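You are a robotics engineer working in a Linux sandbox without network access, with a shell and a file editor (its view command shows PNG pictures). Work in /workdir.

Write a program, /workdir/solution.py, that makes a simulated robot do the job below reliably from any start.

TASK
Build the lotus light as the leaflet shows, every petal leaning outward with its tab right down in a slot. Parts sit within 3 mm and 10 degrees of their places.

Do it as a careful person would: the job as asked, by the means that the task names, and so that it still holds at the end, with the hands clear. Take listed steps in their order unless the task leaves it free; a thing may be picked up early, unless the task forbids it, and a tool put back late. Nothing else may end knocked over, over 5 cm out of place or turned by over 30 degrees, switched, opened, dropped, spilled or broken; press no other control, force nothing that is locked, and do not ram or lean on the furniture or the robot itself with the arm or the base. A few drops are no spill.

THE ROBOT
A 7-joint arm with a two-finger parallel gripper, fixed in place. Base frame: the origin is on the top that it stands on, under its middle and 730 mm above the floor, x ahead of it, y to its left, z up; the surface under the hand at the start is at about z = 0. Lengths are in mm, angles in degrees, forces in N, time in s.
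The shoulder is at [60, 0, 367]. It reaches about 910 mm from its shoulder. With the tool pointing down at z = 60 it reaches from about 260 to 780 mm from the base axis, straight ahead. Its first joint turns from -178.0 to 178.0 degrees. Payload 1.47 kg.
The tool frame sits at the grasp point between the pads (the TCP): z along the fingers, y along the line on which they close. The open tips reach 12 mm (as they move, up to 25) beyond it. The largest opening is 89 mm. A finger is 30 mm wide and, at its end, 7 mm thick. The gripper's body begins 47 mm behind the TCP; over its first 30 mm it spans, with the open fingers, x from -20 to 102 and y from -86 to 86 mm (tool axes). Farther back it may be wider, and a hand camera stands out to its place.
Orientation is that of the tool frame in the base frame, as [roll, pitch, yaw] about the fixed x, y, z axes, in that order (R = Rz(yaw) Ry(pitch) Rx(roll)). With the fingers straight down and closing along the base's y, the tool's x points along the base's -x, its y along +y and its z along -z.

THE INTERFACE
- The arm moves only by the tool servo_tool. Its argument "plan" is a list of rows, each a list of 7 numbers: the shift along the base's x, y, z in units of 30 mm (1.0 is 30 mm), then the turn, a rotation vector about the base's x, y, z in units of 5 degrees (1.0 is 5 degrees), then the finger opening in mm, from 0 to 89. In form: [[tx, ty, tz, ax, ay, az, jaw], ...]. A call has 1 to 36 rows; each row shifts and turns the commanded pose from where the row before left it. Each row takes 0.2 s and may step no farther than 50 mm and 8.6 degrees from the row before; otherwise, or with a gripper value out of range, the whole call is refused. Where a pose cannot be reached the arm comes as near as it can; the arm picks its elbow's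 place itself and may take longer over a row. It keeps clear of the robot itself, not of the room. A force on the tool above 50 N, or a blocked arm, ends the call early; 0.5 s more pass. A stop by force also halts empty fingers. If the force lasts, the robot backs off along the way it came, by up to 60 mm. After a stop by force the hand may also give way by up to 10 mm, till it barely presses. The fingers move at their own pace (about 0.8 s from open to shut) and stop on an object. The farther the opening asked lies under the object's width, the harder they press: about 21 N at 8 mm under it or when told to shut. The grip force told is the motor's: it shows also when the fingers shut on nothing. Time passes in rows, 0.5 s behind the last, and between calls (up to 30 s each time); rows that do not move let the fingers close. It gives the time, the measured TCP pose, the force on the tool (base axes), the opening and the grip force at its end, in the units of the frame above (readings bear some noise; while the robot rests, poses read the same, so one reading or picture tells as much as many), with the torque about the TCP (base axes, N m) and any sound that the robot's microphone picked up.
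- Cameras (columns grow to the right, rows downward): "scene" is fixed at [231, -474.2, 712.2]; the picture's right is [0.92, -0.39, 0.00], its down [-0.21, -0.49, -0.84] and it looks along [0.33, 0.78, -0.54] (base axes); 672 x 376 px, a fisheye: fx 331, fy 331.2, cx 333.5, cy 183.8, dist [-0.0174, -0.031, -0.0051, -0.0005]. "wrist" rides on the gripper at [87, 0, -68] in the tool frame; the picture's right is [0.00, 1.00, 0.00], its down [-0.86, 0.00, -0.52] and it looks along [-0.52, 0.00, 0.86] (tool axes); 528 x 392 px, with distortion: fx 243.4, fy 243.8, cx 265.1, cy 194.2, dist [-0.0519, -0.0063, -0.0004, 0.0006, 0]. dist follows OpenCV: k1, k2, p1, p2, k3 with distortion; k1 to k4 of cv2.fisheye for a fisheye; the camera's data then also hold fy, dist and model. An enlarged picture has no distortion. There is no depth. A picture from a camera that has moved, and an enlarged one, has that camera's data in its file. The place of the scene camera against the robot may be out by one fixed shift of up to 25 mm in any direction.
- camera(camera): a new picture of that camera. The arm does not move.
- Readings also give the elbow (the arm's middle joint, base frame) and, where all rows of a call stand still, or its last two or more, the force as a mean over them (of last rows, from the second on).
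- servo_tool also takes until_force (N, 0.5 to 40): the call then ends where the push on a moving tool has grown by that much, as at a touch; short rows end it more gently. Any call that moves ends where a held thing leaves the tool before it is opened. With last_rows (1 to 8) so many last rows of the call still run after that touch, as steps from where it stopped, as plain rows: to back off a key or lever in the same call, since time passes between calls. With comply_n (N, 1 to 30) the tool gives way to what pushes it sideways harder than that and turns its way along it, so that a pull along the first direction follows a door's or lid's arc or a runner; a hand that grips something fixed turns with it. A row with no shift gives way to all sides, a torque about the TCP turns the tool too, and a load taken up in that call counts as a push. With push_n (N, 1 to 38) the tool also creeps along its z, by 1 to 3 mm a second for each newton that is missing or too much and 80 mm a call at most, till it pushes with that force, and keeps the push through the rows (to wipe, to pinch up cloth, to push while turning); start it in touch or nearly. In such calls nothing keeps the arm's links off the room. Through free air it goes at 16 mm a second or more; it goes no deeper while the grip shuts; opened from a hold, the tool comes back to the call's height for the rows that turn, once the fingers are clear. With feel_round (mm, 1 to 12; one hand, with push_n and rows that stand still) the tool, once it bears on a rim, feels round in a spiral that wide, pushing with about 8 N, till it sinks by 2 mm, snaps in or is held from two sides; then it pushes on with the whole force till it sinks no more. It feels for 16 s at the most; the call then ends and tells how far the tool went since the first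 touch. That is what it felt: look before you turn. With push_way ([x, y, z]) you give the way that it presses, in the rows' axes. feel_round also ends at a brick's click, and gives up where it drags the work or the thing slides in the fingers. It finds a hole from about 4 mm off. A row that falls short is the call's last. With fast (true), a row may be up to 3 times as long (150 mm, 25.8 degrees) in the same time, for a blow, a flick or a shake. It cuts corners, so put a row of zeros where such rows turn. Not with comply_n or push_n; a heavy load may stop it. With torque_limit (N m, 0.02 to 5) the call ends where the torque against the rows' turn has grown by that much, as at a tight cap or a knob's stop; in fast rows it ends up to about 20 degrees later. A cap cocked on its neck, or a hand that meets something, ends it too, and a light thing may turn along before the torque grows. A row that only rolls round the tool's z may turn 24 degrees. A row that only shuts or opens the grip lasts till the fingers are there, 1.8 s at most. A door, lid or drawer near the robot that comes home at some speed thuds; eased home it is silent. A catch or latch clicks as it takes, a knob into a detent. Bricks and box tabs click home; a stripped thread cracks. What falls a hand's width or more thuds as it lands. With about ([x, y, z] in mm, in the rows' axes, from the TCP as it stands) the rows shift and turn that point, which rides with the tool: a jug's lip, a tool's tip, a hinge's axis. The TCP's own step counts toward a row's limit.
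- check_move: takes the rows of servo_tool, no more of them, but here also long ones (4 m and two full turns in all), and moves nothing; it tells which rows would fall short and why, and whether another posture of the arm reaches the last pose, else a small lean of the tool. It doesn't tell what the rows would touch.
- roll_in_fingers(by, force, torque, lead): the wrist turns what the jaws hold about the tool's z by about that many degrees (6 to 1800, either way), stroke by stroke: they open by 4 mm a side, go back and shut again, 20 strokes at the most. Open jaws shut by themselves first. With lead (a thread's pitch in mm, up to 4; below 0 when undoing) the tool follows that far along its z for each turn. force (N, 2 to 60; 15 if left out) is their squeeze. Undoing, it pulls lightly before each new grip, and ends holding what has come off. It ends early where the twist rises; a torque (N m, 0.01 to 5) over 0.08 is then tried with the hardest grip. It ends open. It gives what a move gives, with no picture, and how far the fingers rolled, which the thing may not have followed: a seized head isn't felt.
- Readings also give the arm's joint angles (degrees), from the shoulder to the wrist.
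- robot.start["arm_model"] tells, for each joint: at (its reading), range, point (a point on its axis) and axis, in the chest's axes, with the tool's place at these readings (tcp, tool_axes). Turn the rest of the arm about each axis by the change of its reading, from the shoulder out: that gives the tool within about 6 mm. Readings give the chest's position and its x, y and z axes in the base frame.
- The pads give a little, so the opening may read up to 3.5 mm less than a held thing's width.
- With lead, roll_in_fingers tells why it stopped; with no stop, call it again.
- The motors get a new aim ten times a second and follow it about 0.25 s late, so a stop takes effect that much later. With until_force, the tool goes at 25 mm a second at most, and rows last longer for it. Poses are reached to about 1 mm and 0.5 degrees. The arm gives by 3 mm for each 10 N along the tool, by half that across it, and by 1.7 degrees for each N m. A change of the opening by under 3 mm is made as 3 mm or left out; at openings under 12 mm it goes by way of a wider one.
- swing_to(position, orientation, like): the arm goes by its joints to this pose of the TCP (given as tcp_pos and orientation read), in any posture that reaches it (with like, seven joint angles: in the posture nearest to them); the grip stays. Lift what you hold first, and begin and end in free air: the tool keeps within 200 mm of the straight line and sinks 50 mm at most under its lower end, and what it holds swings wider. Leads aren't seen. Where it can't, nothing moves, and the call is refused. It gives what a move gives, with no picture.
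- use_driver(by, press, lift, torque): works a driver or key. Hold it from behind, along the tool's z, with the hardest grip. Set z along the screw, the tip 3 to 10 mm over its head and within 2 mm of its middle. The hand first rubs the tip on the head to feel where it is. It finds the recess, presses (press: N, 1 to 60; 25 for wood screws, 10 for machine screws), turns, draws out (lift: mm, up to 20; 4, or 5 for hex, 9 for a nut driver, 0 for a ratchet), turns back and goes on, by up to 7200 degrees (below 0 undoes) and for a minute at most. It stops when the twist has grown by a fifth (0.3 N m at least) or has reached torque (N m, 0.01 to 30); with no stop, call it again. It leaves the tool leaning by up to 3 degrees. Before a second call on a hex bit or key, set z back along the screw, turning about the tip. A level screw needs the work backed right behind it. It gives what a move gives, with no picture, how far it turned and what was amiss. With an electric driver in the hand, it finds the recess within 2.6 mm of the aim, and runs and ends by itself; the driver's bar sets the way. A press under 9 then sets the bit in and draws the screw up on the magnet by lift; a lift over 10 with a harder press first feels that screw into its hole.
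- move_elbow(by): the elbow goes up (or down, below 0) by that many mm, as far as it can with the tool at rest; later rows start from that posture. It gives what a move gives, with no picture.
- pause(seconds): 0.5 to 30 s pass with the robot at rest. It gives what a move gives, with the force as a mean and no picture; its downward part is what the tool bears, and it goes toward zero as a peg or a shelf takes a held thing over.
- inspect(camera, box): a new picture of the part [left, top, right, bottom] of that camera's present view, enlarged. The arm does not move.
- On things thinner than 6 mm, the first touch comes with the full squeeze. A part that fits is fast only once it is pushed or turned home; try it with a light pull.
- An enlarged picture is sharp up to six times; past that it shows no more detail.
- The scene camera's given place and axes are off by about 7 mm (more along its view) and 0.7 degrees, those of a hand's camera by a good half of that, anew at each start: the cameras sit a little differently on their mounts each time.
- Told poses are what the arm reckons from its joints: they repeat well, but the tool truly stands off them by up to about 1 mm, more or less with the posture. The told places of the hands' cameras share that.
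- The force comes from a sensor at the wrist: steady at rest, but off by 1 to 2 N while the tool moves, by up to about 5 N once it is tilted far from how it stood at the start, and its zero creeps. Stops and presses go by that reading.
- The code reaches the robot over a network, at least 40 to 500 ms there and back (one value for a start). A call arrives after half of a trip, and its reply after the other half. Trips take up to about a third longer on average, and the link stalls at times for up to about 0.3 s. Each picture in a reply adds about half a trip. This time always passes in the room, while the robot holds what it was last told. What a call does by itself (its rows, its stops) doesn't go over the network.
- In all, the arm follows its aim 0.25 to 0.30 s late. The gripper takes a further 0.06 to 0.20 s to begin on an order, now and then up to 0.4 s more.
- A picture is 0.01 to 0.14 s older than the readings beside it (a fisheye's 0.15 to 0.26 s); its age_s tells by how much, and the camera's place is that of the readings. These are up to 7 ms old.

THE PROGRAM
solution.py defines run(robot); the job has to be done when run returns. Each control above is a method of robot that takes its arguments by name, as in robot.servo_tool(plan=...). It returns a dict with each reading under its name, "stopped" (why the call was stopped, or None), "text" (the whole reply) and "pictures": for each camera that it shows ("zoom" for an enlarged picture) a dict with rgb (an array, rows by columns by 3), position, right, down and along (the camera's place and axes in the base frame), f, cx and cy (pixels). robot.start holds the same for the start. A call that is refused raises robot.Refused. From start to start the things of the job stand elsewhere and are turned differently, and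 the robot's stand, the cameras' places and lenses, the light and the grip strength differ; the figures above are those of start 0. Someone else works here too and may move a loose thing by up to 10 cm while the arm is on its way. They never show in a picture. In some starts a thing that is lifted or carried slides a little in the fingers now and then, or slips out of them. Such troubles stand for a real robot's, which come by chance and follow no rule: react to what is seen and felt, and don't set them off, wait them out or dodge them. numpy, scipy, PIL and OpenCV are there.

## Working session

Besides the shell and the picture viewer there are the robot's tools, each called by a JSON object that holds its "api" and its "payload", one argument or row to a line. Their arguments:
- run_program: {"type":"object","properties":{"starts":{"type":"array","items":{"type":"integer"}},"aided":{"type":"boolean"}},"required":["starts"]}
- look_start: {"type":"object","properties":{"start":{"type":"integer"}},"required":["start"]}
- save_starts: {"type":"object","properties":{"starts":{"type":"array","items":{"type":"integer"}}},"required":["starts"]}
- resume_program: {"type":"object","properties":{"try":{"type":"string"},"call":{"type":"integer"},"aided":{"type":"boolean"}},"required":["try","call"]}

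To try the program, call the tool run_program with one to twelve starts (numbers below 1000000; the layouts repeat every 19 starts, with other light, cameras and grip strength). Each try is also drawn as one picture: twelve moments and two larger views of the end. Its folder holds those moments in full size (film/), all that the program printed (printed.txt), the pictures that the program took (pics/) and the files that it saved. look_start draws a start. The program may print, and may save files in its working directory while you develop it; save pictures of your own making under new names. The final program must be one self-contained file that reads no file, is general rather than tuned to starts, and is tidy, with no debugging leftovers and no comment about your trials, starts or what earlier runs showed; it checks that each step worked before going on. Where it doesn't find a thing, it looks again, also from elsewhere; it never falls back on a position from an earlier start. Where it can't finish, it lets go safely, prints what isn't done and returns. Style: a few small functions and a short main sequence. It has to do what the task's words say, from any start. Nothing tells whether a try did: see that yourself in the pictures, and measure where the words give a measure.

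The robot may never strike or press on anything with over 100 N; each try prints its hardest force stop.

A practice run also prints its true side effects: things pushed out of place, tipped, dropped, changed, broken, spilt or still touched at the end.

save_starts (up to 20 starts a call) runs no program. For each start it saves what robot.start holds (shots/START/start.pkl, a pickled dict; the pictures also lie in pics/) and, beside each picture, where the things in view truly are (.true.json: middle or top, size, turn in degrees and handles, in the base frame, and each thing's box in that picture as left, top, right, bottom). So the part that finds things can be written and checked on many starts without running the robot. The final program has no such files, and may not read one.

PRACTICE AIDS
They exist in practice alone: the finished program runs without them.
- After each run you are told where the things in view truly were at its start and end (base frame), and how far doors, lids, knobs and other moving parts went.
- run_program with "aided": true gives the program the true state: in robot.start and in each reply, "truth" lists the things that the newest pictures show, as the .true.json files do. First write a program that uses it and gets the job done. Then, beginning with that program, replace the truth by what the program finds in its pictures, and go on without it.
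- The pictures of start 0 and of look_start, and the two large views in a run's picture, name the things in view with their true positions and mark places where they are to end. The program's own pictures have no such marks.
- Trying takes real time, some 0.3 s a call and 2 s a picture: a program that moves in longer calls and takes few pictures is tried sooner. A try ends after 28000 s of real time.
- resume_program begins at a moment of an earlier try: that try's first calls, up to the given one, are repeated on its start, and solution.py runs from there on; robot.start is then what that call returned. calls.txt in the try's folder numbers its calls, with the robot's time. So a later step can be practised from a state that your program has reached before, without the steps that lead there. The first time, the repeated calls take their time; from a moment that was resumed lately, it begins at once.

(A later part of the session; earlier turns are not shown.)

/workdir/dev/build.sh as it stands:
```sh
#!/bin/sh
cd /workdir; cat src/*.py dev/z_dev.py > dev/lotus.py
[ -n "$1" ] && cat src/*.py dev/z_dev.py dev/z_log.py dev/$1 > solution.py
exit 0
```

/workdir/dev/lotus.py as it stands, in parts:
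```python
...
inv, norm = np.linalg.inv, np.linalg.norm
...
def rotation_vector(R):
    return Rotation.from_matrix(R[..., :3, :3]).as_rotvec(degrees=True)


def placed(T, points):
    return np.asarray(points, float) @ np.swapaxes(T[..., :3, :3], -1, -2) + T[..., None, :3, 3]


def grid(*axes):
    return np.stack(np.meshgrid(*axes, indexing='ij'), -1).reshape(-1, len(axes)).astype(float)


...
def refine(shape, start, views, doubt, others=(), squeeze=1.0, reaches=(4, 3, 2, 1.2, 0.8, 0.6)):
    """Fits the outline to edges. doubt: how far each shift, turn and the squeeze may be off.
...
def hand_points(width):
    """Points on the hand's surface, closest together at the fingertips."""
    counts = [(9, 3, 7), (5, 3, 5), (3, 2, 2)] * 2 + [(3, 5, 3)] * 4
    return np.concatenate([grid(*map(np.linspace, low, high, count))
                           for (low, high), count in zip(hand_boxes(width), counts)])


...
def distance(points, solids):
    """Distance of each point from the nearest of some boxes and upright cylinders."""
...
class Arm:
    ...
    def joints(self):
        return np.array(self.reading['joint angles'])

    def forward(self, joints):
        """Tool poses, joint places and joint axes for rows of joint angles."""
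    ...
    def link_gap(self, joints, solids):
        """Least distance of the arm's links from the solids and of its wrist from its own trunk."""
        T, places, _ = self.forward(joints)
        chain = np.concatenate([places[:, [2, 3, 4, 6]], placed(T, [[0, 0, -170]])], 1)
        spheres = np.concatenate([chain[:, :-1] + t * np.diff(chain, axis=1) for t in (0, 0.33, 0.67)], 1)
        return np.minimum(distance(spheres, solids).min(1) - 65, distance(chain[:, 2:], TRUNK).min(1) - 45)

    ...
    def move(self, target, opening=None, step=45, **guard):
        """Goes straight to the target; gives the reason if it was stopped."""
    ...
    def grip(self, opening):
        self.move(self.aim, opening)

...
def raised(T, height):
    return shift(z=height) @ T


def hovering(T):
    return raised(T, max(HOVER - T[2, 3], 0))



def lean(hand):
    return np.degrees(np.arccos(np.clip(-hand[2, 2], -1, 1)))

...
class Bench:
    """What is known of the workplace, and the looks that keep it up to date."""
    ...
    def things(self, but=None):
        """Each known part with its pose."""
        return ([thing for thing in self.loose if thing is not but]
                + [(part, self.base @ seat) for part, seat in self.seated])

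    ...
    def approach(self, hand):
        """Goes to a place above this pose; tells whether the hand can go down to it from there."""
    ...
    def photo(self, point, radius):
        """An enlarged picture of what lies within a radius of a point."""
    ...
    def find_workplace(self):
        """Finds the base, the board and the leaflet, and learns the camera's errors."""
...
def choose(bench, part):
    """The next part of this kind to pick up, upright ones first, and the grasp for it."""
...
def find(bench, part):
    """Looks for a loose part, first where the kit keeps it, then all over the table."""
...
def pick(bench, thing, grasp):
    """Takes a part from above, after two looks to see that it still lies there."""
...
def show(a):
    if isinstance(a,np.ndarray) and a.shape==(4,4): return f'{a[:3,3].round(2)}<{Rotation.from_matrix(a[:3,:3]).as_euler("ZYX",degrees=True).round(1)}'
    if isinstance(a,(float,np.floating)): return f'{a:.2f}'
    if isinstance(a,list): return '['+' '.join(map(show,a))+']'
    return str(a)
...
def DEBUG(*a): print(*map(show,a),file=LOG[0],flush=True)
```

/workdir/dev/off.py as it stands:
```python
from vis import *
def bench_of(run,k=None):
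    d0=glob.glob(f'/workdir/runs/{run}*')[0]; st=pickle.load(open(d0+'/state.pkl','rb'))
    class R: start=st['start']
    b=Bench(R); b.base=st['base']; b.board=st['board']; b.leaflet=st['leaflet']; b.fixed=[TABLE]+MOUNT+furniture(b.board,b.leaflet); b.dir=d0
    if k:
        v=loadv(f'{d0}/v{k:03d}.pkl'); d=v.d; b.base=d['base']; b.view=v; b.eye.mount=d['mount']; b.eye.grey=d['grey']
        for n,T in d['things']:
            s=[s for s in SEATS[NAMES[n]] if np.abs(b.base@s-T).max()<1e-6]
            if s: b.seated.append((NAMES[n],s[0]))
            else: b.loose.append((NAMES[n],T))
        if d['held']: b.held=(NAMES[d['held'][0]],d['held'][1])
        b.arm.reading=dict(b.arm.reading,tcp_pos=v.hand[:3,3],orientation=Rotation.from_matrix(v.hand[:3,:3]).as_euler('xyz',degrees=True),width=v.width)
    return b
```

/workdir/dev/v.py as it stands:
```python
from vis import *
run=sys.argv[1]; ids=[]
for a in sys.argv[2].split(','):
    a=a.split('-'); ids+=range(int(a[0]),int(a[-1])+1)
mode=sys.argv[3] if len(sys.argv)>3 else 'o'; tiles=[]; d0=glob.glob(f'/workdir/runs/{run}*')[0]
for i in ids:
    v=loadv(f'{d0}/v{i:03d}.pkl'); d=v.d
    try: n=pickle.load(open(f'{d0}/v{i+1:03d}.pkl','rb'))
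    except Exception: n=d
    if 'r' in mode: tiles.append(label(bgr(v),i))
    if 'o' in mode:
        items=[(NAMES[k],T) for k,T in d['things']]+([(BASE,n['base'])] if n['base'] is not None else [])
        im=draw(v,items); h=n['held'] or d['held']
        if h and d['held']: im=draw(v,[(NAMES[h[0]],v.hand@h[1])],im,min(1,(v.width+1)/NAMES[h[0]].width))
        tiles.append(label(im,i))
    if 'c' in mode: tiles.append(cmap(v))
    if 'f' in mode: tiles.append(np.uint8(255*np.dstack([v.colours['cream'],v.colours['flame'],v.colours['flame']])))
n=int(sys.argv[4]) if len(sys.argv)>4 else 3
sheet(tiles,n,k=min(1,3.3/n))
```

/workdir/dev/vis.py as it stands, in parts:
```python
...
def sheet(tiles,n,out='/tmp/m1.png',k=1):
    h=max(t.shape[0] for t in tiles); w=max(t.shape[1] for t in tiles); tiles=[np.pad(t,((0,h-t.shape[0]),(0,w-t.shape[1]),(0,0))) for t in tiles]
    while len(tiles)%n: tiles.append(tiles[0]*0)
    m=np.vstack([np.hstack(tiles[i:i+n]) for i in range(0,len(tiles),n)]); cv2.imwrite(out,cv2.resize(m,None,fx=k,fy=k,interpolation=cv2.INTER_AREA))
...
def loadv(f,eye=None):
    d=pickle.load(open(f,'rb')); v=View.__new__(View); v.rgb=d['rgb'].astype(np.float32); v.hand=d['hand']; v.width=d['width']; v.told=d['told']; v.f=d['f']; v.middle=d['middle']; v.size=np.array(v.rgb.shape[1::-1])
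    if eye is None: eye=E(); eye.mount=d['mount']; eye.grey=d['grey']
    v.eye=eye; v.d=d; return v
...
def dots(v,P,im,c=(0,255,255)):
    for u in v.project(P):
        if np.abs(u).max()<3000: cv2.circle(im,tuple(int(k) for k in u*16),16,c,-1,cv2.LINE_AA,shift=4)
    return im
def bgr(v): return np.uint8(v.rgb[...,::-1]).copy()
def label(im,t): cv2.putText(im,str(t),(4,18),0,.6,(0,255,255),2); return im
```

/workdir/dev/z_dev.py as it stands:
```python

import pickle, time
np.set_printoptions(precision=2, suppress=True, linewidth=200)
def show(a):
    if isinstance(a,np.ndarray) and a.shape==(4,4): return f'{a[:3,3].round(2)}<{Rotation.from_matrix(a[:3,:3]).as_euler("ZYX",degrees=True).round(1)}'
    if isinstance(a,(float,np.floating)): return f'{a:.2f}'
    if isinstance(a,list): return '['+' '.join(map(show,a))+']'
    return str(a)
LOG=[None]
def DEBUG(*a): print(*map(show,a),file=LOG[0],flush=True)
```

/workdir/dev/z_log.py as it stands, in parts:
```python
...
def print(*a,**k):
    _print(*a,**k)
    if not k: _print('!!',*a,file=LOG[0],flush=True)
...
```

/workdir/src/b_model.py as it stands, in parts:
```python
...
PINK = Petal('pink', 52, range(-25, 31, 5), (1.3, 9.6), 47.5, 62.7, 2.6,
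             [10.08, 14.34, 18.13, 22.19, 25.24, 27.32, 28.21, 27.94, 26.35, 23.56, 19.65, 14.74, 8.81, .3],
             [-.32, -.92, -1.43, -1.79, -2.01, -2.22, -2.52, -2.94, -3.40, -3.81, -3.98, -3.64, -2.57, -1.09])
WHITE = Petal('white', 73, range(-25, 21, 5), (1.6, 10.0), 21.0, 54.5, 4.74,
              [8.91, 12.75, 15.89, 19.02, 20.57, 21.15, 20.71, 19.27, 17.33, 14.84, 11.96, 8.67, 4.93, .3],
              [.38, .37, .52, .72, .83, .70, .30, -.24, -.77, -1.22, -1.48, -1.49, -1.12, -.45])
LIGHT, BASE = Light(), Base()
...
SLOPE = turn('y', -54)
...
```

View /tmp/m1.png

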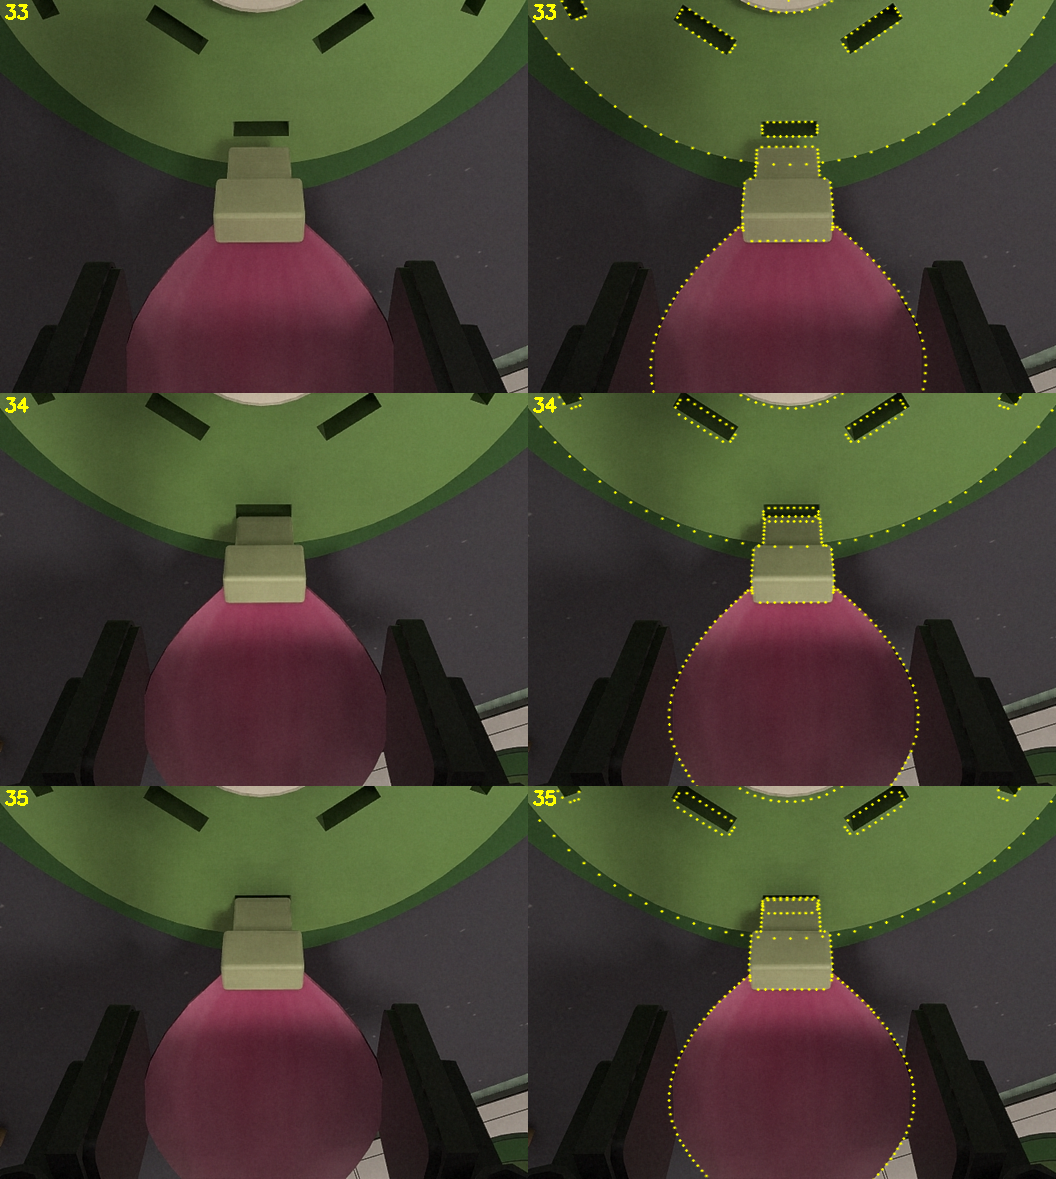

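```bash
cd /workdir && cat > dev/t11.py <<'E'
from off import *
run=sys.argv[1]; a,b_=map(int,sys.argv[2].split('-')); b0=bench_of(run,a)
for k in range(a,b_+1):
    b=bench_of(run,k); v=b.view
    others=b.things()+([(b.held[0],v.hand@b.held[1])] if b.held else [])
    T,q=refine(BASE,b.base,[v],(2,2,.5,.15,.15,1),others); T2,q2=refine(BASE,b.base,[v],(3,3,3,1,1,1),others)
    print(k,show(v.hand),'|',show(inv(b0.base)@T),round(q,2),'|',show(inv(b0.base)@T2),round(q2,2))
E
cd dev; python t11.py 018 32-44; python t11.py 018 98-110;  python t11.py 018 120-124; python t11.py 018 143-147
cat > z_grip.py <<'E'
def run(robot):
    bench=Bench(robot); bench.find_workplace(); arm=bench.arm
    for part in (PINK,WHITE):
        find(bench,part); thing,grasp=choose(bench,part); T=thing[1]; w=part.width
        bench.approach(T@grasp); arm.move(raised(T@grasp,45),w+6)
        T,q=refine(part,T,[bench.photo(placed(T,part.centre)[0],48)],(1,1,.5,2,2,2)); G=T@grasp
        arm.move(G)
        def rd(): return f"{arm.width:.1f}/{arm.reading['finger_force']:.1f}/fz{arm.reading['force'][2]:.1f}{'!' if arm.reading['stopped'] else ''}"
        for name,seq in [('8',[w-8]),('12',[w-12]),('18',[w-18]),('slow12',list(w+3-3*np.arange(6))),('25',[w-25])]:
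            for rep in range(3):
                out=[]
                arm.reading=robot.servo_tool(plan=[[0,0,0,0,0,0,float(o)] for o in seq]); arm.opening=float(seq[-1]); out.append(rd())
                arm.reading=robot.pause(seconds=1); out.append(rd())
                arm.move(raised(G,8),step=4); out.append(rd())
                arm.reading=robot.pause(seconds=2); out.append(rd())
                v=bench.photo(placed(T,(0,0,18))[0],42)
                P,q=refine(part,raised(T,8),[v],(1,1,2,2,4,2,.04),squeeze=min(1,(arm.width+1)/w))
                arm.move(G,step=4); out.append(rd())
                arm.grip(w+6)
                DEBUG('EXP',part.name,name,*out,inv(T)@P,q)
        arm.move(hovering(arm.aim))
E
cd ..; dev/build.sh z_grip.py
```

```text
32 [ 346.  -141.9  190.6]<[143.8   3.7 179.4] | [ 1.01 -0.9  -0.21]<[0. 0. 0.] 0.99 | [ 1.02 -0.89 -0.24]<[ 0. -0. -0.] 0.99
33 [ 346.2 -142.7   94.2]<[143.8   3.6 179.8] | [ 0.52 -0.81 -0.14]<[0. 0. 0.] 0.97 | [ 0.51 -0.8  -0.05]<[0.  0.1 0.1] 0.97
34 [ 345.7 -140.9   81.7]<[144.4   9.  179.6] | [ 0.18 -0.05 -0.36]<[0.  0.1 0. ] 0.97 | [ 0.16 -0.04 -0.28]<[0.  0.1 0. ] 0.97
35 [ 345.8 -141.6   78.8]<[144.1   8.9 179.4] | [-0.11  0.19 -0.25]<[-0.   0.1  0. ] 0.96 | [-0.13  0.2  -0.19]<[-0.   0.1  0. ] 0.97
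36 [ 344.2 -141.5   90.8]<[143.9  14.3 179.6] | [-0.24 -0.34 -0.31]<[0.  0.1 0. ] 0.97 | [-0.24 -0.33 -0.36]<[ 0.  0. -0.] 0.97
37 [ 344.6 -140.8   80.2]<[143.5  14.7 179.8] | [-0.03 -0.12 -0.38]<[0.  0.1 0. ] 0.93 | [-0.02 -0.12 -0.42]<[0.  0.1 0. ] 0.93
38 [ 344.8 -141.1   77.7]<[144.   14.7 179.8] | [-0.28  0.25 -0.57]<[0.  0.1 0.1] 0.97 | [-0.24  0.22 -0.68]<[0.  0.1 0. ] 0.97
39 [ 344.5 -140.7   90.9]<[143.9  19.  179.1] | [-0.3  -0.11 -0.18]<[0.  0.1 0. ] 0.98 | [-0.28 -0.09 -0.22]<[-0.   0.1 -0. ] 0.98
40 [ 344.7 -140.6   79.3]<[143.9  19.4 179.3] | [ 0.08 -0.18 -0.11]<[0.  0.1 0. ] 0.91 | [ 0.05 -0.17 -0.19]<[ 0.  -0.1 -0.1] 0.91
41 [ 344.5 -140.6   76.7]<[143.9  19.4 179.3] | [-0.2  -0.1  -0.32]<[0.  0.1 0.1] 0.95 | [-0.26 -0.05 -0.32]<[ 0.  0. -0.] 0.96
42 [ 344.3 -140.9   89. ]<[144.1  23.4 179.7] | [-0.29 -0.17 -0.26]<[0.  0.1 0.1] 0.97 | [-0.33 -0.12 -0.28]<[ 0.   0.1 -0. ] 0.98
43 [ 344.6 -140.8   77.4]<[143.6  23.4 179.8] | [-0.33  0.01 -0.38]<[0.  0.2 0.1] 0.9 | [-0.3   0.02 -0.52]<[ 0.   0.1 -0.1] 0.91
44 [ 345.  -140.7   76.4]<[143.6  23.4 179.8] | [-0.47  0.01 -0.13]<[0.  0.2 0.1] 0.9 | [-0.52  0.08 -0.1 ]<[0.  0.2 0. ] 0.91
98 [ 337.7 -135.   190.6]<[ 143.2   15.9 -179.6] | [-0.31 -0.51  0.64]<[ 0. -0. -0.] 0.98 | [-0.34 -0.47  0.67]<[-0.  -0.1 -0.2] 0.98
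99 [ 337.2 -136.    94.3]<[ 143.3   15.7 -179.6] | [-0.72 -0.62  0.37]<[ 0. -0. -0.] 0.97 | [-0.65 -0.66  0.15]<[ 0.  -0.2 -0.2] 0.98
100 [ 338.  -135.3   83. ]<[ 143.3   15.8 -179.7] | [ 0.16 -0.53  0.99]<[ 0.  -0.  -0.1] 0.97 | [ 0.12 -0.5   0.99]<[ 0.  -0.1 -0.1] 0.97
101 [ 336.7 -136.1   76.6]<[144.8  16.2 178.1] | [-2.04  0.17  0.66]<[ 1.3 -0.  -0.1] 0.95 | [-1.85  0.13  0.34]<[ 1.3 -0.1 -0.3] 0.96
102 [ 335.3 -137.7   91.8]<[147.8  22.  175. ] | [-1.75  0.08  0.7 ]<[ 1.3 -0.  -0.1] 0.97 | [-1.67  0.12  0.54]<[ 1.2 -0.1 -0.3] 0.98
103 [ 334.8 -136.8   81.2]<[145.5  21.1 175.7] | [-1.83  0.    0.66]<[ 1.2 -0.  -0.1] 0.91 | [-1.8   0.07  0.51]<[ 1.2 -0.2 -0.3] 0.92
104 [ 336.1 -135.9   78.8]<[145.   21.  176.5] | [-5.31  1.43  0.47]<[ 0.6 -0.  -0.1] 0.94 | [-5.39  1.61  0.43]<[ 0.6 -0.1 -0.4] 0.97
105 [ 335.1 -135.2   89.1]<[144.3  28.1 177.5] | [-5.    1.33  0.5 ]<[ 0.7  0.  -0.1] 0.97 | [-4.98  1.42  0.4 ]<[ 0.6 -0.  -0.3] 0.98
106 [ 334.8 -134.6   78.4]<[143.7  28.8 177.7] | [-5.05  1.69  0.32]<[ 0.6  0.  -0.1] 0.97 | [-5.    1.75  0.17]<[ 0.6 -0.1 -0.2] 0.99
107 [ 335.2 -135.5   74. ]<[144.1  28.6 177.4] | [-5.36  1.4   0.27]<[ 0.5  0.  -0.1] 0.94 | [-5.32  1.51  0.11]<[ 0.5 -0.  -0.3] 0.98
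108 [ 334.6 -133.4   86.2]<[142.7  37.3 177. ] | [-4.61  1.2   0.48]<[ 0.5  0.  -0.1] 0.93 | [-4.7   1.45  0.46]<[ 0.5 -0.  -0.3] 0.99
109 [ 334.8 -133.4   74.4]<[142.4  37.4 177.9] | [-4.6   0.99  0.4 ]<[-0.1  0.  -0.1] 0.83 | [-4.88  1.24  0.4 ]<[ 0.1 -0.  -0.3] 0.88
110 [ 334.3 -133.8   72.6]<[142.5  37.4 177.9] | [-0.33  0.08  0.63]<[ 0.1 -0.  -0.1] 0.01 | [-4.75  1.82 -0.67]<[-0.2  0.4 -0.2] 0.82
120 [ 330.8 -130.2  190.4]<[ 144.8   11.5 -179.4] | [-0.01  0.1   0.26]<[ 0.  0. -0.] 0.98 | [-0.01  0.11  0.31]<[0. 0. 0.] 0.98
121 [ 331.4 -130.2   94.4]<[ 144.8   11.3 -179.7] | [ 0.19 -0.36  0.3 ]<[-0.  0.  0.] 0.97 | [ 0.18 -0.36  0.34]<[-0.  0.  0.] 0.97
122 [ 330.6 -130.    84.2]<[ 144.4   11.2 -179.7] | [-0.05  0.02  0.42]<[-0.  0. -0.] 0.97 | [-0.06 -0.01  0.47]<[-0.   0.1  0.1] 0.97
123 [ 330.9 -130.3   77.5]<[ 144.8   10.8 -179.9] | [ 0.31 -0.27  0.61]<[-0. -0. -0.] 0.97 | [ 0.26 -0.27  0.71]<[-0.   0.   0.1] 0.97
124 [ 330.3 -129.4  107.1]<[ 144.8   11.2 -179.7] | [-0.29  0.52  0.79]<[-0.1 -0.  -0.1] 0.8 | [-0.29  0.48  0.87]<[-0.   0.1  0.1] 0.8
143 [329.1 -57.3 190.7]<[-143.3   10.5  179.7] | [ 0.2  -0.92  0.  ]<[0. 0. 0.] 0.96 | [ 0.2  -0.92  0.01]<[0. 0. 0.] 0.96
144 [329.4 -58.3  96.4]<[-143.3   10.3  179.7] | [ 0.39 -0.84 -0.12]<[0. 0. 0.] 0.97 | [ 0.42 -0.85 -0.13]<[0.  0.1 0. ] 0.97
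145 [328.9 -58.   85.2]<[-143.3   10.9  179.7] | [ 0.13 -0.69 -0.14]<[-0.  0. -0.] 0.97 | [ 0.18 -0.69 -0.17]<[0.  0.1 0. ] 0.98
146 [329.  -57.6  77. ]<[-143.3   10.9  179.7] | [ 0.31 -0.81 -0.27]<[-0.   0.1  0. ] 0.97 | [ 0.34 -0.8  -0.28]<[-0.   0.1 -0. ] 0.98
147 [329.9 -58.5 107.2]<[-143.4   11.2  179.3] | [ 0.27 -1.08  0.15]<[-0.   0.1  0. ] 0.77 | [ 0.24 -1.12  0.28]<[-0.   0.1 -0. ] 0.77
```

{"api": "run_program", "payload": {
  "starts": [9]
}}

```text
start 9: the program ran to its end; ended at 460 s after 255 calls; force stops 0; side effects: none; picture: runs/019_start9/film.png
truly, at the start (base frame, mm): electric tea light middle [440.0, -120.0, 25.0], turned -164.0 degrees; pink lotus petal middle [224.0, 247.0, 40.0], turned -90.0 degrees; pink lotus petal middle [314.0, 247.0, 40.0], turned -90.0 degrees; pink lotus petal middle [404.0, 247.0, 40.0], turned -90.0 degrees; pink lotus petal middle [269.0, 137.0, 40.0], turned -90.0 degrees; pink lotus petal middle [359.0, 137.0, 40.0], turned -90.0 degrees; white lotus petal middle [224.0, -440.0, 45.0], turned -90.0 degrees; white lotus petal middle [314.0, -440.0, 45.0], turned -90.0 degrees; white lotus petal middle [404.0, -440.0, 45.0], turned -90.0 degrees; white lotus petal middle [269.0, -340.0, 45.0], turned -90.0 degrees; white lotus petal middle [359.0, -340.0, 45.0], turned -90.0 degrees; lotus base middle [289.0, -100.0, 16.0], turned -90.0 degrees; lotus project board middle [324.0, -100.0, 11.0], turned -90.0 degrees; lotus leaflet middle [589.0, -100.0, 133.0], turned -90.0 degrees
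truly, at the end (base frame, mm): electric tea light middle [440.0, -120.0, 25.0], turned -164.0 degrees; pink lotus petal middle [224.0, 247.0, 40.0], turned -90.0 degrees; pink lotus petal middle [313.0, 247.0, 40.0], turned -90.0 degrees; pink lotus petal middle [403.0, 247.0, 40.0], turned -90.0 degrees; pink lotus petal middle [268.0, 137.0, 40.0], turned -90.0 degrees; pink lotus petal middle [358.0, 137.0, 40.0], turned -90.0 degrees; white lotus petal middle [224.0, -440.0, 45.0], turned -90.0 degrees; white lotus petal middle [314.0, -440.0, 45.0], turned -90.0 degrees; white lotus petal middle [404.0, -440.0, 45.0], turned -90.0 degrees; white lotus petal middle [269.0, -340.0, 45.0], turned -90.0 degrees; white lotus petal middle [359.0, -340.0, 45.0], turned -90.0 degrees; lotus base middle [289.0, -100.0, 16.0], turned -90.0 degrees; lotus project board middle [324.0, -100.0, 11.0], turned -90.0 degrees
```

```bash
cd /workdir && grep "^EXP" runs/019_start9/log.txt | cut -c1-200
```

```text
EXP pink petal 8 46.0/17.8/fz4.7 49.2/1.6/fz-0.1 49.2/2.0/fz-0.4 49.2/2.2/fz-0.5 49.2/1.3/fz1.1 [1.46 0.58 6.26]<[-0.1 -4.7  0. ] 0.70
EXP pink petal 8 48.8/5.5/fz0.4 52.8/9.8/fz0.5 49.2/1.9/fz-0.5 49.2/2.0/fz-0.4 49.2/1.8/fz2.1 [1.76 0.04 4.4 ]<[-0.2 -6.2  0.2] 0.69
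EXP pink petal 8 49.2/1.8/fz-0.2! 49.2/1.3/fz-0.1 49.2/1.5/fz-0.5 49.2/2.1/fz-0.7 49.2/1.7/fz0.1 [1.44 0.4  5.82]<[-0.2 -4.8  0.8] 0.68
EXP pink petal 12 49.2/11.5/fz3.8 55.5/27.9/fz-0.2 55.5/28.0/fz-0.3 55.5/27.8/fz-0.4 55.5/28.0/fz0.5 [1.35 0.21 6.25]<[-0.  -4.1 -0.5] 0.65
EXP pink petal 12 52.0/0.0/fz-0.2 46.0/3.6/fz1.3 46.0/3.3/fz-0.7 46.0/3.4/fz-0.6 46.0/3.5/fz1.1 [-1.22  0.6   7.64]<[-1.  -0.1 -0.8] 0.73
EXP pink petal 12 47.6/5.9/fz2.9 55.2/27.8/fz-0.1 55.5/27.8/fz-1.1 55.5/27.8/fz0.0 55.5/27.6/fz1.6 [1.31 0.08 5.23]<[ 0.3 -4.9 -0.7] 0.64
EXP pink petal 18 54.0/28.6/fz2.6 55.5/28.3/fz-0.1 55.5/27.8/fz-0.8 55.5/28.3/fz-0.5 55.5/27.8/fz1.7 [1.22 1.04 5.47]<[-0.3 -4.7  0.4] 0.62
EXP pink petal 18 40.8/5.8/fz5.2 43.2/14.6/fz6.1 41.2/6.8/fz-0.2 41.2/7.1/fz-0.1 41.2/7.3/fz5.2 [-1.12  0.59  6.11]<[ 0.1  0.2 -0.3] 0.69
EXP pink petal 18 42.0/6.8/fz6.4 40.8/7.4/fz6.7 40.8/6.7/fz-0.3 40.8/7.0/fz-0.3 41.2/8.7/fz8.4 [-0.98 -0.77  3.54]<[ 0.1 -0.8 -1.1] 0.66
EXP pink petal slow12 42.0/17.0/fz5.5 46.0/3.7/fz1.8 45.6/3.5/fz-0.2 45.6/3.5/fz0.0 45.6/3.9/fz3.8 [-1.08 -0.13  3.42]<[-0.2 -0.9 -0.1] 0.69
EXP pink petal slow12 48.4/10.6/fz2.0 55.5/28.2/fz0.1 55.5/27.7/fz-0.7 55.5/27.8/fz0.1 55.5/28.4/fz3.8 [-1.08  0.11  6.83]<[-0.1  0.2 -0.4] 0.66
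EXP pink petal slow12 42.4/19.2/fz4.3 51.1/8.5/fz0.8 41.6/16.3/fz2.3 54.0/0.0/fz0.1 50.4/18.9/fz11.7 [0.42 0.18 6.14]<[ 0.1 -1.9 -0.5] 0.25
EXP pink petal 25 37.2/17.4/fz8.5 35.6/14.6/fz7.5 36.0/17.3/fz3.7 36.0/16.1/fz2.3 49.6/28.3/fz17.6 [-1.55 -0.18  3.97]<[-0.1 -1.6 -0.6] 0.47
EXP pink petal 25 37.6/13.5/fz7.6 35.6/14.7/fz7.6 35.6/14.7/fz2.8 35.6/14.5/fz3.2 48.0/28.8/fz17.6 [-0.69  0.38  1.53]<[-0.  -0.1 -0.3] 0.57
EXP pink petal 25 37.6/13.0/fz7.1 35.6/14.7/fz7.0 35.6/14.9/fz0.3 35.6/14.8/fz0.7 46.8/28.3/fz14.5 [-0.39 -0.71  1.37]<[-0.3 -0.9 -0.5] 0.58
EXP white petal 8 35.6/3.4/fz-0.1! 35.6/2.2/fz0.0 35.6/3.2/fz0.1 35.6/2.5/fz0.2 35.6/2.6/fz1.6 [-1.1   0.04  6.55]<[-0.4  1.  -0.4] 0.68
EXP white petal 8 35.6/3.0/fz1.1 35.6/2.3/fz1.3 35.6/2.8/fz-0.4 35.6/2.2/fz0.1 35.6/3.2/fz1.4 [ 1.09 -0.43  7.08]<[ 0.1 -4.  -0.6] 0.63
EXP white petal 8 35.6/3.1/fz1.5 35.6/3.0/fz2.1 35.6/2.4/fz-0.3 35.6/2.5/fz0.0 36.9/4.7/fz2.2 [-1.04 -0.05  6.23]<[-0.5  1.4 -0.4] 0.68
EXP white petal 12 32.5/5.6/fz1.2 32.5/5.4/fz1.6 32.5/4.6/fz-0.3 32.5/5.5/fz0.0 32.5/5.0/fz1.0 [-0.04 -0.1   6.35]<[-0.9 -0.9 -0.7] 0.68
EXP white petal 12 31.6/4.4/fz2.0 32.5/5.2/fz2.6 32.0/5.0/fz0.0 32.5/4.4/fz0.1 32.5/5.1/fz1.6 [0.99 0.26 6.47]<[ 0.  -4.3 -0.6] 0.59
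EXP white petal 12 28.1/19.4/fz0.4 33.5/8.1/fz0.6 32.0/5.5/fz0.0 32.0/5.4/fz-0.1 32.0/5.7/fz0.9 [ 1.24 -0.05  6.43]<[-0.3 -4.2 -0.7] 0.62
EXP white petal 18 28.4/9.7/fz1.8 27.6/11.3/fz0.4 27.6/11.3/fz-0.2 27.6/11.3/fz-0.3 27.6/11.2/fz-0.2 [ 1.25 -0.09  6.27]<[ 0.2 -4.7 -0.2] 0.54
EXP white petal 18 27.6/9.7/fz2.4 28.1/10.9/fz2.3 27.6/11.0/fz-0.5 27.6/11.0/fz-0.4 27.6/11.2/fz2.4 [-2.08  0.25  7.2 ]<[-0.4  1.9 -0.4] 0.58
EXP white petal 18 28.1/10.0/fz2.1 27.6/11.6/fz3.0 27.6/11.8/fz-0.2 27.6/10.9/fz-0.5 27.6/11.4/fz1.9 [-2.37 -0.76  6.81]<[ 0.2  1.8 -0.9] 0.50
EXP white petal slow12 33.5/10.4/fz0.2 32.5/5.4/fz-0.3 32.5/4.7/fz-0.3 32.5/4.5/fz0.0 32.5/4.9/fz0.8 [ 0.91 -0.06  7.12]<[ 0.2 -4.  -0.4] 0.62
EXP white petal slow12 30.4/14.3/fz3.0 40.0/0.0/fz0.0 32.8/7.8/fz-0.4! 31.6/5.7/fz-0.1 38.4/21.2/fz11.8 [-1.64 -0.21  1.07]<[-0.1 -0.3 -0.1] 0.64
EXP white petal slow12 28.1/19.9/fz1.5 32.0/3.5/fz-0.4 31.6/6.9/fz2.3 32.5/5.6/fz2.7 32.5/4.8/fz4.7 [2.31 0.27 0.65]<[-0.2 -8.5  0.1] 0.47
EXP white petal 25 25.2/18.8/fz1.6 24.4/24.3/fz2.6 24.4/24.6/fz-2.1 24.4/25.0/fz-1.0 24.4/25.2/fz6.7 [ 2.1  -0.89  3.99]<[ 0.5 -6.  -2.1] 0.35
EXP white petal 25 25.2/20.0/fz2.9 24.4/25.5/fz4.1 24.4/25.6/fz-0.9 24.4/24.8/fz-0.7 24.4/25.6/fz8.4 [2.72 0.32 1.35]<[ 0.3 -7.5  0.2] 0.42
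EXP white petal 25 25.6/20.6/fz2.9 24.8/24.9/fz2.4 24.8/26.0/fz0.0 24.8/25.1/fz0.0 24.8/25.4/fz11.8 [ 2.3   0.38 -0.12]<[ 0.1 -7.8  0.6] 0.42
```

```bash
cd /workdir && grep -n -i "swing" runs/018_start9/calls.txt | sed -n 10,24p | cut -c1-420; cat > dev/t12.py <<'E'
from off import *
b=bench_of('018'); st=b.arm.robot.start
print(st['arm_model']['range']); print(np.array(st['arm_model']['point']).round(), st['arm_model']['at'])
print(b.arm.forward(np.zeros((1,7)))[1].round(), b.arm.forward(np.zeros((1,7)))[0].round(2))
tiles=[]
for k in (11,22,49,55,67,73,78,83,88,93,112,115):
    v=loadv(f'{b.dir}/v{k:03d}.pkl'); im=bgr(v); dots(v,placed(b.leaflet@SLOPE,np.r_[grid([0],range(-210,211,5),[0]),grid(range(0,320,5),[-210,210],[0])]),im); tiles.append(label(im,f"{k} t={v.d['t']}"))
sheet(tiles,4,k=.7)
E
cd dev; python t12.py
```

```text
19:19 45.2 s swing_to
21:21 51.4 s swing_to
23:23 54.1 s swing_to
25:25 57.3 s swing_to
27:27 62.4 s swing_to
39:39 80.7 s swing_to
40:40 83.9 s swing_to
41:41 85.8 s swing_to
42:42 89.1 s swing_to
43:43 93.7 s swing_to
44:44 98.1 s swing_to
45:45 101.2 s swing_to
46:46 104.4 s swing_to
47:47 106.1 s swing_to
48:48 108.2 s swing_to
[[-175.0, 175.0], [-116.0, 118.0], [-175.0, 175.0], [-3.0, 181.0], [-175.0, 175.0], [-95.0, 178.0], [-175.0, 175.0]]
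[[  60.    0.    0.]
 [  60.    0.    0.]
 [  -4.   88.  272.]
 [  28.   52.  291.]
 [ 242. -199.  172.]
 [ 242. -199.  172.]
 [ 291. -258.   74.]] [-53.92, -21.92, 5.43, 144.54, 2.42, 57.33, 129.86]
[[[  60.    0.  367.]
  [  60.    0.  367.]
  [  60.    0.  660.]
  [ 112.    0.  660.]
  [  35.    0. 1003.]
  [  35.    0. 1003.]
  [ -41.    0. 1100.]]] [[[  -1.      0.      0.    -40.91]
  [  -0.     -1.     -0.      0.13]
  [   0.     -0.      1.   1249.42]
  [   0.      0.      0.      1.  ]]]
```

View /tmp/m1.png

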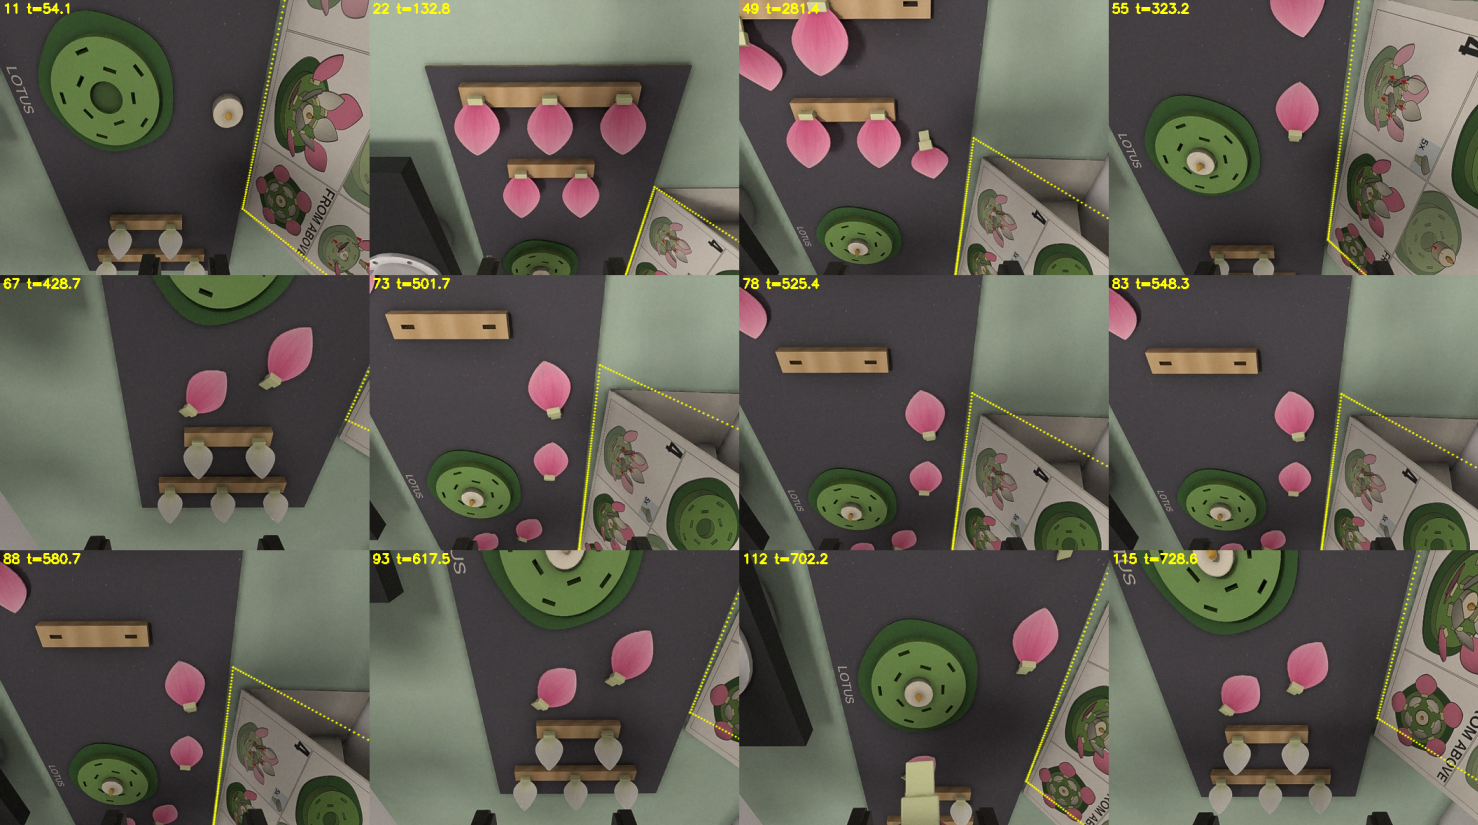

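```bash
cd /workdir && cat > dev/t13.py <<'E'
from off import *
import re
b=bench_of(sys.argv[1]); arm=b.arm; L=[b.fixed[-1]]
for l in open(b.dir+'/log.txt'):
    if l.startswith('SWING True'):
        q=[np.array(s.split(),float) for s in re.findall(r'\[([^\]]*)\]',l)]
        J=np.linspace(q[1],q[2],25); T=arm.forward(J)[0]
        g=distance(placed(T,np.r_[hand_points(50),[[0,0,70]]]),L).min(); lg=arm.link_gap(J,L).min()
        if min(g,lg)<30: print(q[1],q[2],round(g),round(lg))
    elif l.startswith('photo') and int(l.split()[1])%8==0: print(l[:20])
E
cd dev; python t13.py 018 | head -40
cat > z_swing.py <<'E'
def run(robot):
    bench=Bench(robot); bench.find_workplace(); arm=bench.arm
    def sw(q):
        q=np.array(q,float); target = arm.forward(q[None])[0][0]; t0=arm.reading['t']
        angles = Rotation.from_matrix(target[:3, :3]).as_euler('xyz', degrees=True)
        try:
            arm.reading = robot.swing_to(position=target[:3, 3].tolist(), orientation=angles.tolist(), like=q.tolist()); arm.aim=target
            DEBUG('EXP ok',q,arm.joints.round(),target[:3,3].round(),round(lean(target)),arm.reading['t']-t0)
        except robot.Refused as e: DEBUG('EXP no',q,target[:3,3].round(),round(lean(target)),str(e)[:300])
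    def walk(q,n=24):
        J=np.linspace(arm.joints,q,n+1); T=arm.forward(J)[0]
        rows=[[*((b-a)[:3,3]/30).tolist(),*(rotation_vector(b@inv(a))/5).tolist(),arm.opening] for a,b in zip(T,T[1:])]
        try:
            DEBUG('EXP check',robot.check_move(plan=rows)['text'][:200].replace('\n',' '))
            arm.reading=robot.servo_tool(plan=rows); arm.aim=arm.pose
            DEBUG('EXP walk',np.array(q),arm.joints.round(),(arm.pose-T[-1])[:3,3],arm.reading['stopped'])
        except robot.Refused as e: DEBUG('EXP walk no',str(e)[:300])
    def tests():
        home=[40,-25,0,135,0,70,0]
        for goal in ([40,-10,0,135,-160,-40,0],[40,-10,0,135,160,-40,0],[40,-10,0,135,-90,-20,0],[40,-10,0,135,-120,-20,0],[40,-10,0,135,-90,0,0],[40,-10,0,135,0,-20,0],[40,-10,0,135,-160,30,0]):
            sw(home); sw(goal); sw(home)
    arm.move(raised(arm.aim,100))
    tests()
    find(bench,LIGHT); thing,grasp=choose(bench,LIGHT); pick(bench,thing,grasp); arm.move(raised(arm.aim,100))
    tests()
    sw([40,-25,0,135,0,70,0]); sw([40,-25,0,135,-70,25,0]); walk([40,-25,0,135,-110,-25,0]); walk([40,-15,0,135,-160,-45,0])
E
cd ..; dev/build.sh z_swing.py
```

```text
photo 8 37.00 [ 341.
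[-13.   0.  -4. 142.  -0.  38. -62.] [ 25.   6. -48. 142. -79.  -1.  20.] 28 152
[ 25.   6. -48. 142. -79.  -1.  20.] [  2.  -5. -24. 138. -40.  30.  22.] 28 159
photo 16 108.20 [292
photo 24 143.60 [224
[ 36.   4.   0. 137.  -1.  39. -53.] [ 29.   8. -27. 134. -81.   0. -31.] -7 140
[ 29.   8. -27. 134. -81.   0. -31.] [ 25.  -3. -22. 134. -41.  31. -30.] -7 140
photo 32 212.50 [ 34
photo 40 231.50 [ 34
photo 48 278.80 [499
photo 56 326.30 [339
photo 64 389.40 [268
photo 72 499.20 [513
photo 80 537.10 [423
photo 88 580.70 [422
photo 96 635.00 [ 37
photo 104 673.80 [ 3
photo 112 702.20 [28
photo 120 770.00 [ 3
photo 128 803.90 [42
photo 136 854.80 [42
[ 62.   8. -27. 138. -41.  59. 140.] [  31.    4.  -26.  140. -102.   13.   33.] 10 149
[  31.    4.  -26.  140. -102.   13.   33.] [  -5.   -0.  -19.  142. -163.  -34.  -74.] 12 105
photo 144 909.80 [32
photo 152 954.60 [ 2
[ 40.   3. -28. 142. -42.  55. 138.] [ 11.   2. -12. 144.  56.   9. 126.] 21 142
photo 160 1019.70 [ 
[ 100.  -39. -114.  165. -135.  -18.   30.] [  71.  -34.  -86.  158. -101.    2.    7.] 108 28
[ 100.  -39. -114.  165. -135.  -18.   30.] [ 40. -26. -55. 150. -65.  20. -16.] 82 28
photo 168 1116.40 [2
photo 176 1174.80 [4
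[  0. -15.   1. 135.   0.  60. 137.] [ 25.   2. -41. 140. -83.   6. 136.] 25 155
photo 184 1232.70 [ 
photo 192 1320.10 [ 
photo 200 1377.80 [ 
photo 208 1444.60 [ 
```

{"api": "run_program", "payload": {
  "starts": [9]
}}

```text
start 9: the program ran to its end; ended at 189 s after 88 calls; force stops 0; side effects: lotus light is still touched; picture: runs/020_start9/film.png
truly, at the start (base frame, mm): electric tea light middle [440.0, -120.0, 25.0], turned -164.0 degrees; pink lotus petal middle [224.0, 247.0, 40.0], turned -90.0 degrees; pink lotus petal middle [314.0, 247.0, 40.0], turned -90.0 degrees; pink lotus petal middle [404.0, 247.0, 40.0], turned -90.0 degrees; pink lotus petal middle [269.0, 137.0, 40.0], turned -90.0 degrees; pink lotus petal middle [359.0, 137.0, 40.0], turned -90.0 degrees; white lotus petal middle [224.0, -440.0, 45.0], turned -90.0 degrees; white lotus petal middle [314.0, -440.0, 45.0], turned -90.0 degrees; white lotus petal middle [404.0, -440.0, 45.0], turned -90.0 degrees; white lotus petal middle [269.0, -340.0, 45.0], turned -90.0 degrees; white lotus petal middle [359.0, -340.0, 45.0], turned -90.0 degrees; lotus base middle [289.0, -100.0, 16.0], turned -90.0 degrees; lotus project board middle [324.0, -100.0, 11.0], turned -90.0 degrees; lotus leaflet middle [589.0, -100.0, 133.0], turned -90.0 degrees
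truly, at the end (base frame, mm): electric tea light middle [251.0, 267.0, 300.0], turned -130.0 degrees; pink lotus petal middle [224.0, 247.0, 40.0], turned -90.0 degrees; pink lotus petal middle [314.0, 247.0, 40.0], turned -90.0 degrees; pink lotus petal middle [404.0, 247.0, 40.0], turned -90.0 degrees; pink lotus petal middle [269.0, 137.0, 40.0], turned -90.0 degrees; pink lotus petal middle [359.0, 137.0, 40.0], turned -90.0 degrees; white lotus petal middle [224.0, -440.0, 45.0], turned -90.0 degrees; white lotus petal middle [314.0, -440.0, 45.0], turned -90.0 degrees; white lotus petal middle [404.0, -440.0, 45.0], turned -90.0 degrees; white lotus petal middle [269.0, -340.0, 45.0], turned -90.0 degrees; white lotus petal middle [359.0, -340.0, 45.0], turned -90.0 degrees
```

```bash
cd /workdir && grep "^EXP" runs/020_start9/log.txt | cut -c1-330
```

```text
EXP ok [ 40. -25.   0. 135.   0.  70.   0.] [ 39. -25.   1. 135.   0.  70.  -0.] [326. 224. 364.] 0 4.20
EXP ok [  40.  -10.    0.  135. -160.  -40.    0.] [  37.  -10.    3.  135. -159.  -40.   -1.] [260. 265. 284.] 21 4.70
EXP ok [ 40. -25.   0. 135.   0.  70.   0.] [ 39. -25.   1. 135.   1.  70.  -0.] [326. 224. 364.] 0 4.40
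EXP ok [ 40. -25.   0. 135.   0.  70.   0.] [ 39. -25.   1. 135.   1.  70.  -1.] [326. 224. 364.] 0 1.10
EXP ok [ 40. -10.   0. 135. 160. -40.   0.] [ 40. -10.   0. 135. 160. -40.  -0.] [356. 152. 284.] 21 4.70
EXP ok [ 40. -25.   0. 135.   0.  70.   0.] [ 39. -25.   1. 135.   0.  70.  -0.] [326. 224. 364.] 0 4.30
EXP ok [ 40. -25.   0. 135.   0.  70.   0.] [ 39. -25.   1. 135.   0.  70.  -0.] [326. 224. 364.] 0 1.10
EXP ok [ 40. -10.   0. 135. -90. -20.   0.] [ 39. -10.   1. 135. -91. -20.   1.] [339. 437. 414.] 57 2.90
EXP ok [ 40. -25.   0. 135.   0.  70.   0.] [ 41. -25.  -0. 135.  -0.  70.   1.] [326. 224. 364.] 0 2.80
EXP ok [ 40. -25.   0. 135.   0.  70.   0.] [ 41. -25.  -1. 135.  -0.  70.   1.] [326. 224. 364.] 0 1.10
EXP ok [  40.  -10.    0.  135. -120.  -20.    0.] [  34.  -10.    5.  136. -118.  -21.   -2.] [318. 393. 350.] 47 3.50
EXP ok [ 40. -25.   0. 135.   0.  70.   0.] [ 40. -25.   0. 135.  -0.  70.   0.] [326. 224. 364.] 0 3.70
EXP ok [ 40. -25.   0. 135.   0.  70.   0.] [ 40. -25.  -0. 135.  -0.  70.   0.] [326. 224. 364.] 0 1.30
EXP ok [ 40. -10.   0. 135. -90.   0.   0.] [ 36. -10.   4. 135. -90.  -0.   0.] [416. 398. 390.] 55 2.90
EXP ok [ 40. -25.   0. 135.   0.  70.   0.] [ 40. -25.   0. 135.   0.  70.  -0.] [326. 224. 364.] 0 2.80
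EXP ok [ 40. -25.   0. 135.   0.  70.   0.] [ 40. -25.   0. 135.   0.  70.  -0.] [326. 224. 364.] 0 1.20
EXP ok [ 40. -10.   0. 135.   0. -20.   0.] [ 42. -10.  -1. 135.   2. -20.  -2.] [507. 376. 541.] 75 2.80
EXP ok [ 40. -25.   0. 135.   0.  70.   0.] [ 40. -25.   0. 135.   0.  70.  -0.] [326. 224. 364.] 0 3.10
EXP ok [ 40. -25.   0. 135.   0.  70.   0.] [ 40. -25.   0. 135.   0.  70.  -0.] [326. 224. 364.] 0 1.10
EXP ok [  40.  -10.    0.  135. -160.   30.    0.] [  40.  -10.    0.  135. -160.   30.    0.] [504. 347. 432.] 84 4.20
EXP ok [ 40. -25.   0. 135.   0.  70.   0.] [ 41. -25.  -0. 135.  -0.  70.   0.] [326. 224. 364.] 0 4.30
EXP no [ 40. -25.   0. 135.   0.  70.   0.] [326. 224. 364.] 0 it found no way there; nothing moved
EXP ok [  40.  -10.    0.  135. -160.  -40.    0.] [  43.  -10.   -2.  135. -161.  -40.    1.] [260. 265. 284.] 21 3.10
EXP no [ 40. -25.   0. 135.   0.  70.   0.] [326. 224. 364.] 0 it found no way there; nothing moved
EXP no [ 40. -25.   0. 135.   0.  70.   0.] [326. 224. 364.] 0 it found no way there; nothing moved
EXP no [ 40. -10.   0. 135. 160. -40.   0.] [356. 152. 284.] 21 it found no way there; nothing moved
EXP no [ 40. -25.   0. 135.   0.  70.   0.] [326. 224. 364.] 0 it found no way there; nothing moved
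EXP no [ 40. -25.   0. 135.   0.  70.   0.] [326. 224. 364.] 0 it found no way there; nothing moved
EXP ok [ 40. -10.   0. 135. -90. -20.   0.] [ 40. -10.   0. 135. -90. -20.  -1.] [339. 437. 414.] 57 5.30
EXP no [ 40. -25.   0. 135.   0.  70.   0.] [326. 224. 364.] 0 it found no way there; nothing moved
EXP no [ 40. -25.   0. 135.   0.  70.   0.] [326. 224. 364.] 0 it found no way there; nothing moved
EXP ok [  40.  -10.    0.  135. -120.  -20.    0.] [  36.  -10.    4.  136. -117.  -20.   -3.] [318. 393. 350.] 47 2.70
EXP no [ 40. -25.   0. 135.   0.  70.   0.] [326. 224. 364.] 0 it found no way there; nothing moved
EXP no [ 40. -25.   0. 135.   0.  70.   0.] [326. 224. 364.] 0 it found no way there; nothing moved
EXP ok [ 40. -10.   0. 135. -90.   0.   0.] [ 34. -10.   6. 135. -92.  -1.   2.] [416. 398. 390.] 55 2.60
EXP no [ 40. -25.   0. 135.   0.  70.   0.] [326. 224. 364.] 0 it found no way there; nothing moved
EXP no [ 40. -25.   0. 135.   0.  70.   0.] [326. 224. 364.] 0 it found no way there; nothing moved
EXP ok [ 40. -10.   0. 135.   0. -20.   0.] [ 40. -10.  -0. 135.  -2. -20.   2.] [507. 376. 541.] 75 4.60
EXP ok [ 40. -25.   0. 135.   0.  70.   0.] [ 39. -25.   1. 135.   0.  70.  -0.] [326. 224. 364.] 0 2.80
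EXP ok [ 40. -25.   0. 135.   0.  70.   0.] [ 39. -25.   1. 135.   0.  70.  -0.] [326. 224. 364.] 0 1.20
EXP ok [  40.  -10.    0.  135. -160.   30.    0.] [  42.  -10.   -1.  135. -159.   30.   -1.] [504. 347. 432.] 84 4.70
EXP ok [ 40. -25.   0. 135.   0.  70.   0.] [ 40. -25.   0. 135.   0.  70.  -0.] [326. 224. 364.] 0 4.80
EXP ok [ 40. -25.   0. 135.   0.  70.   0.] [ 40. -25.   0. 135.   0.  70.  -0.] [326. 224. 364.] 0 1.20
EXP ok [ 40. -25.   0. 135. -70.  25.   0.] [ 37. -25.   2. 135. -68.  24.  -1.] [471. 301. 512.] 64 2.40
EXP check every row is in reach
EXP walk [  40  -25    0  135 -110  -25    0] [  40.  -25.   -1.  136. -108.  -25.   -2.] [ 0.5  -0.43  0.06] None
EXP check every row is in reach
EXP walk [  40  -15    0  135 -160  -45    0] [  30.  -15.    9.  135. -157.  -46.   -3.] [-0.05  0.89  0.67] None
```

```bash
cd /workdir && python dev/v.py 018 75,76,91,100,103,211 ro 4
```

```text
(no output)
```

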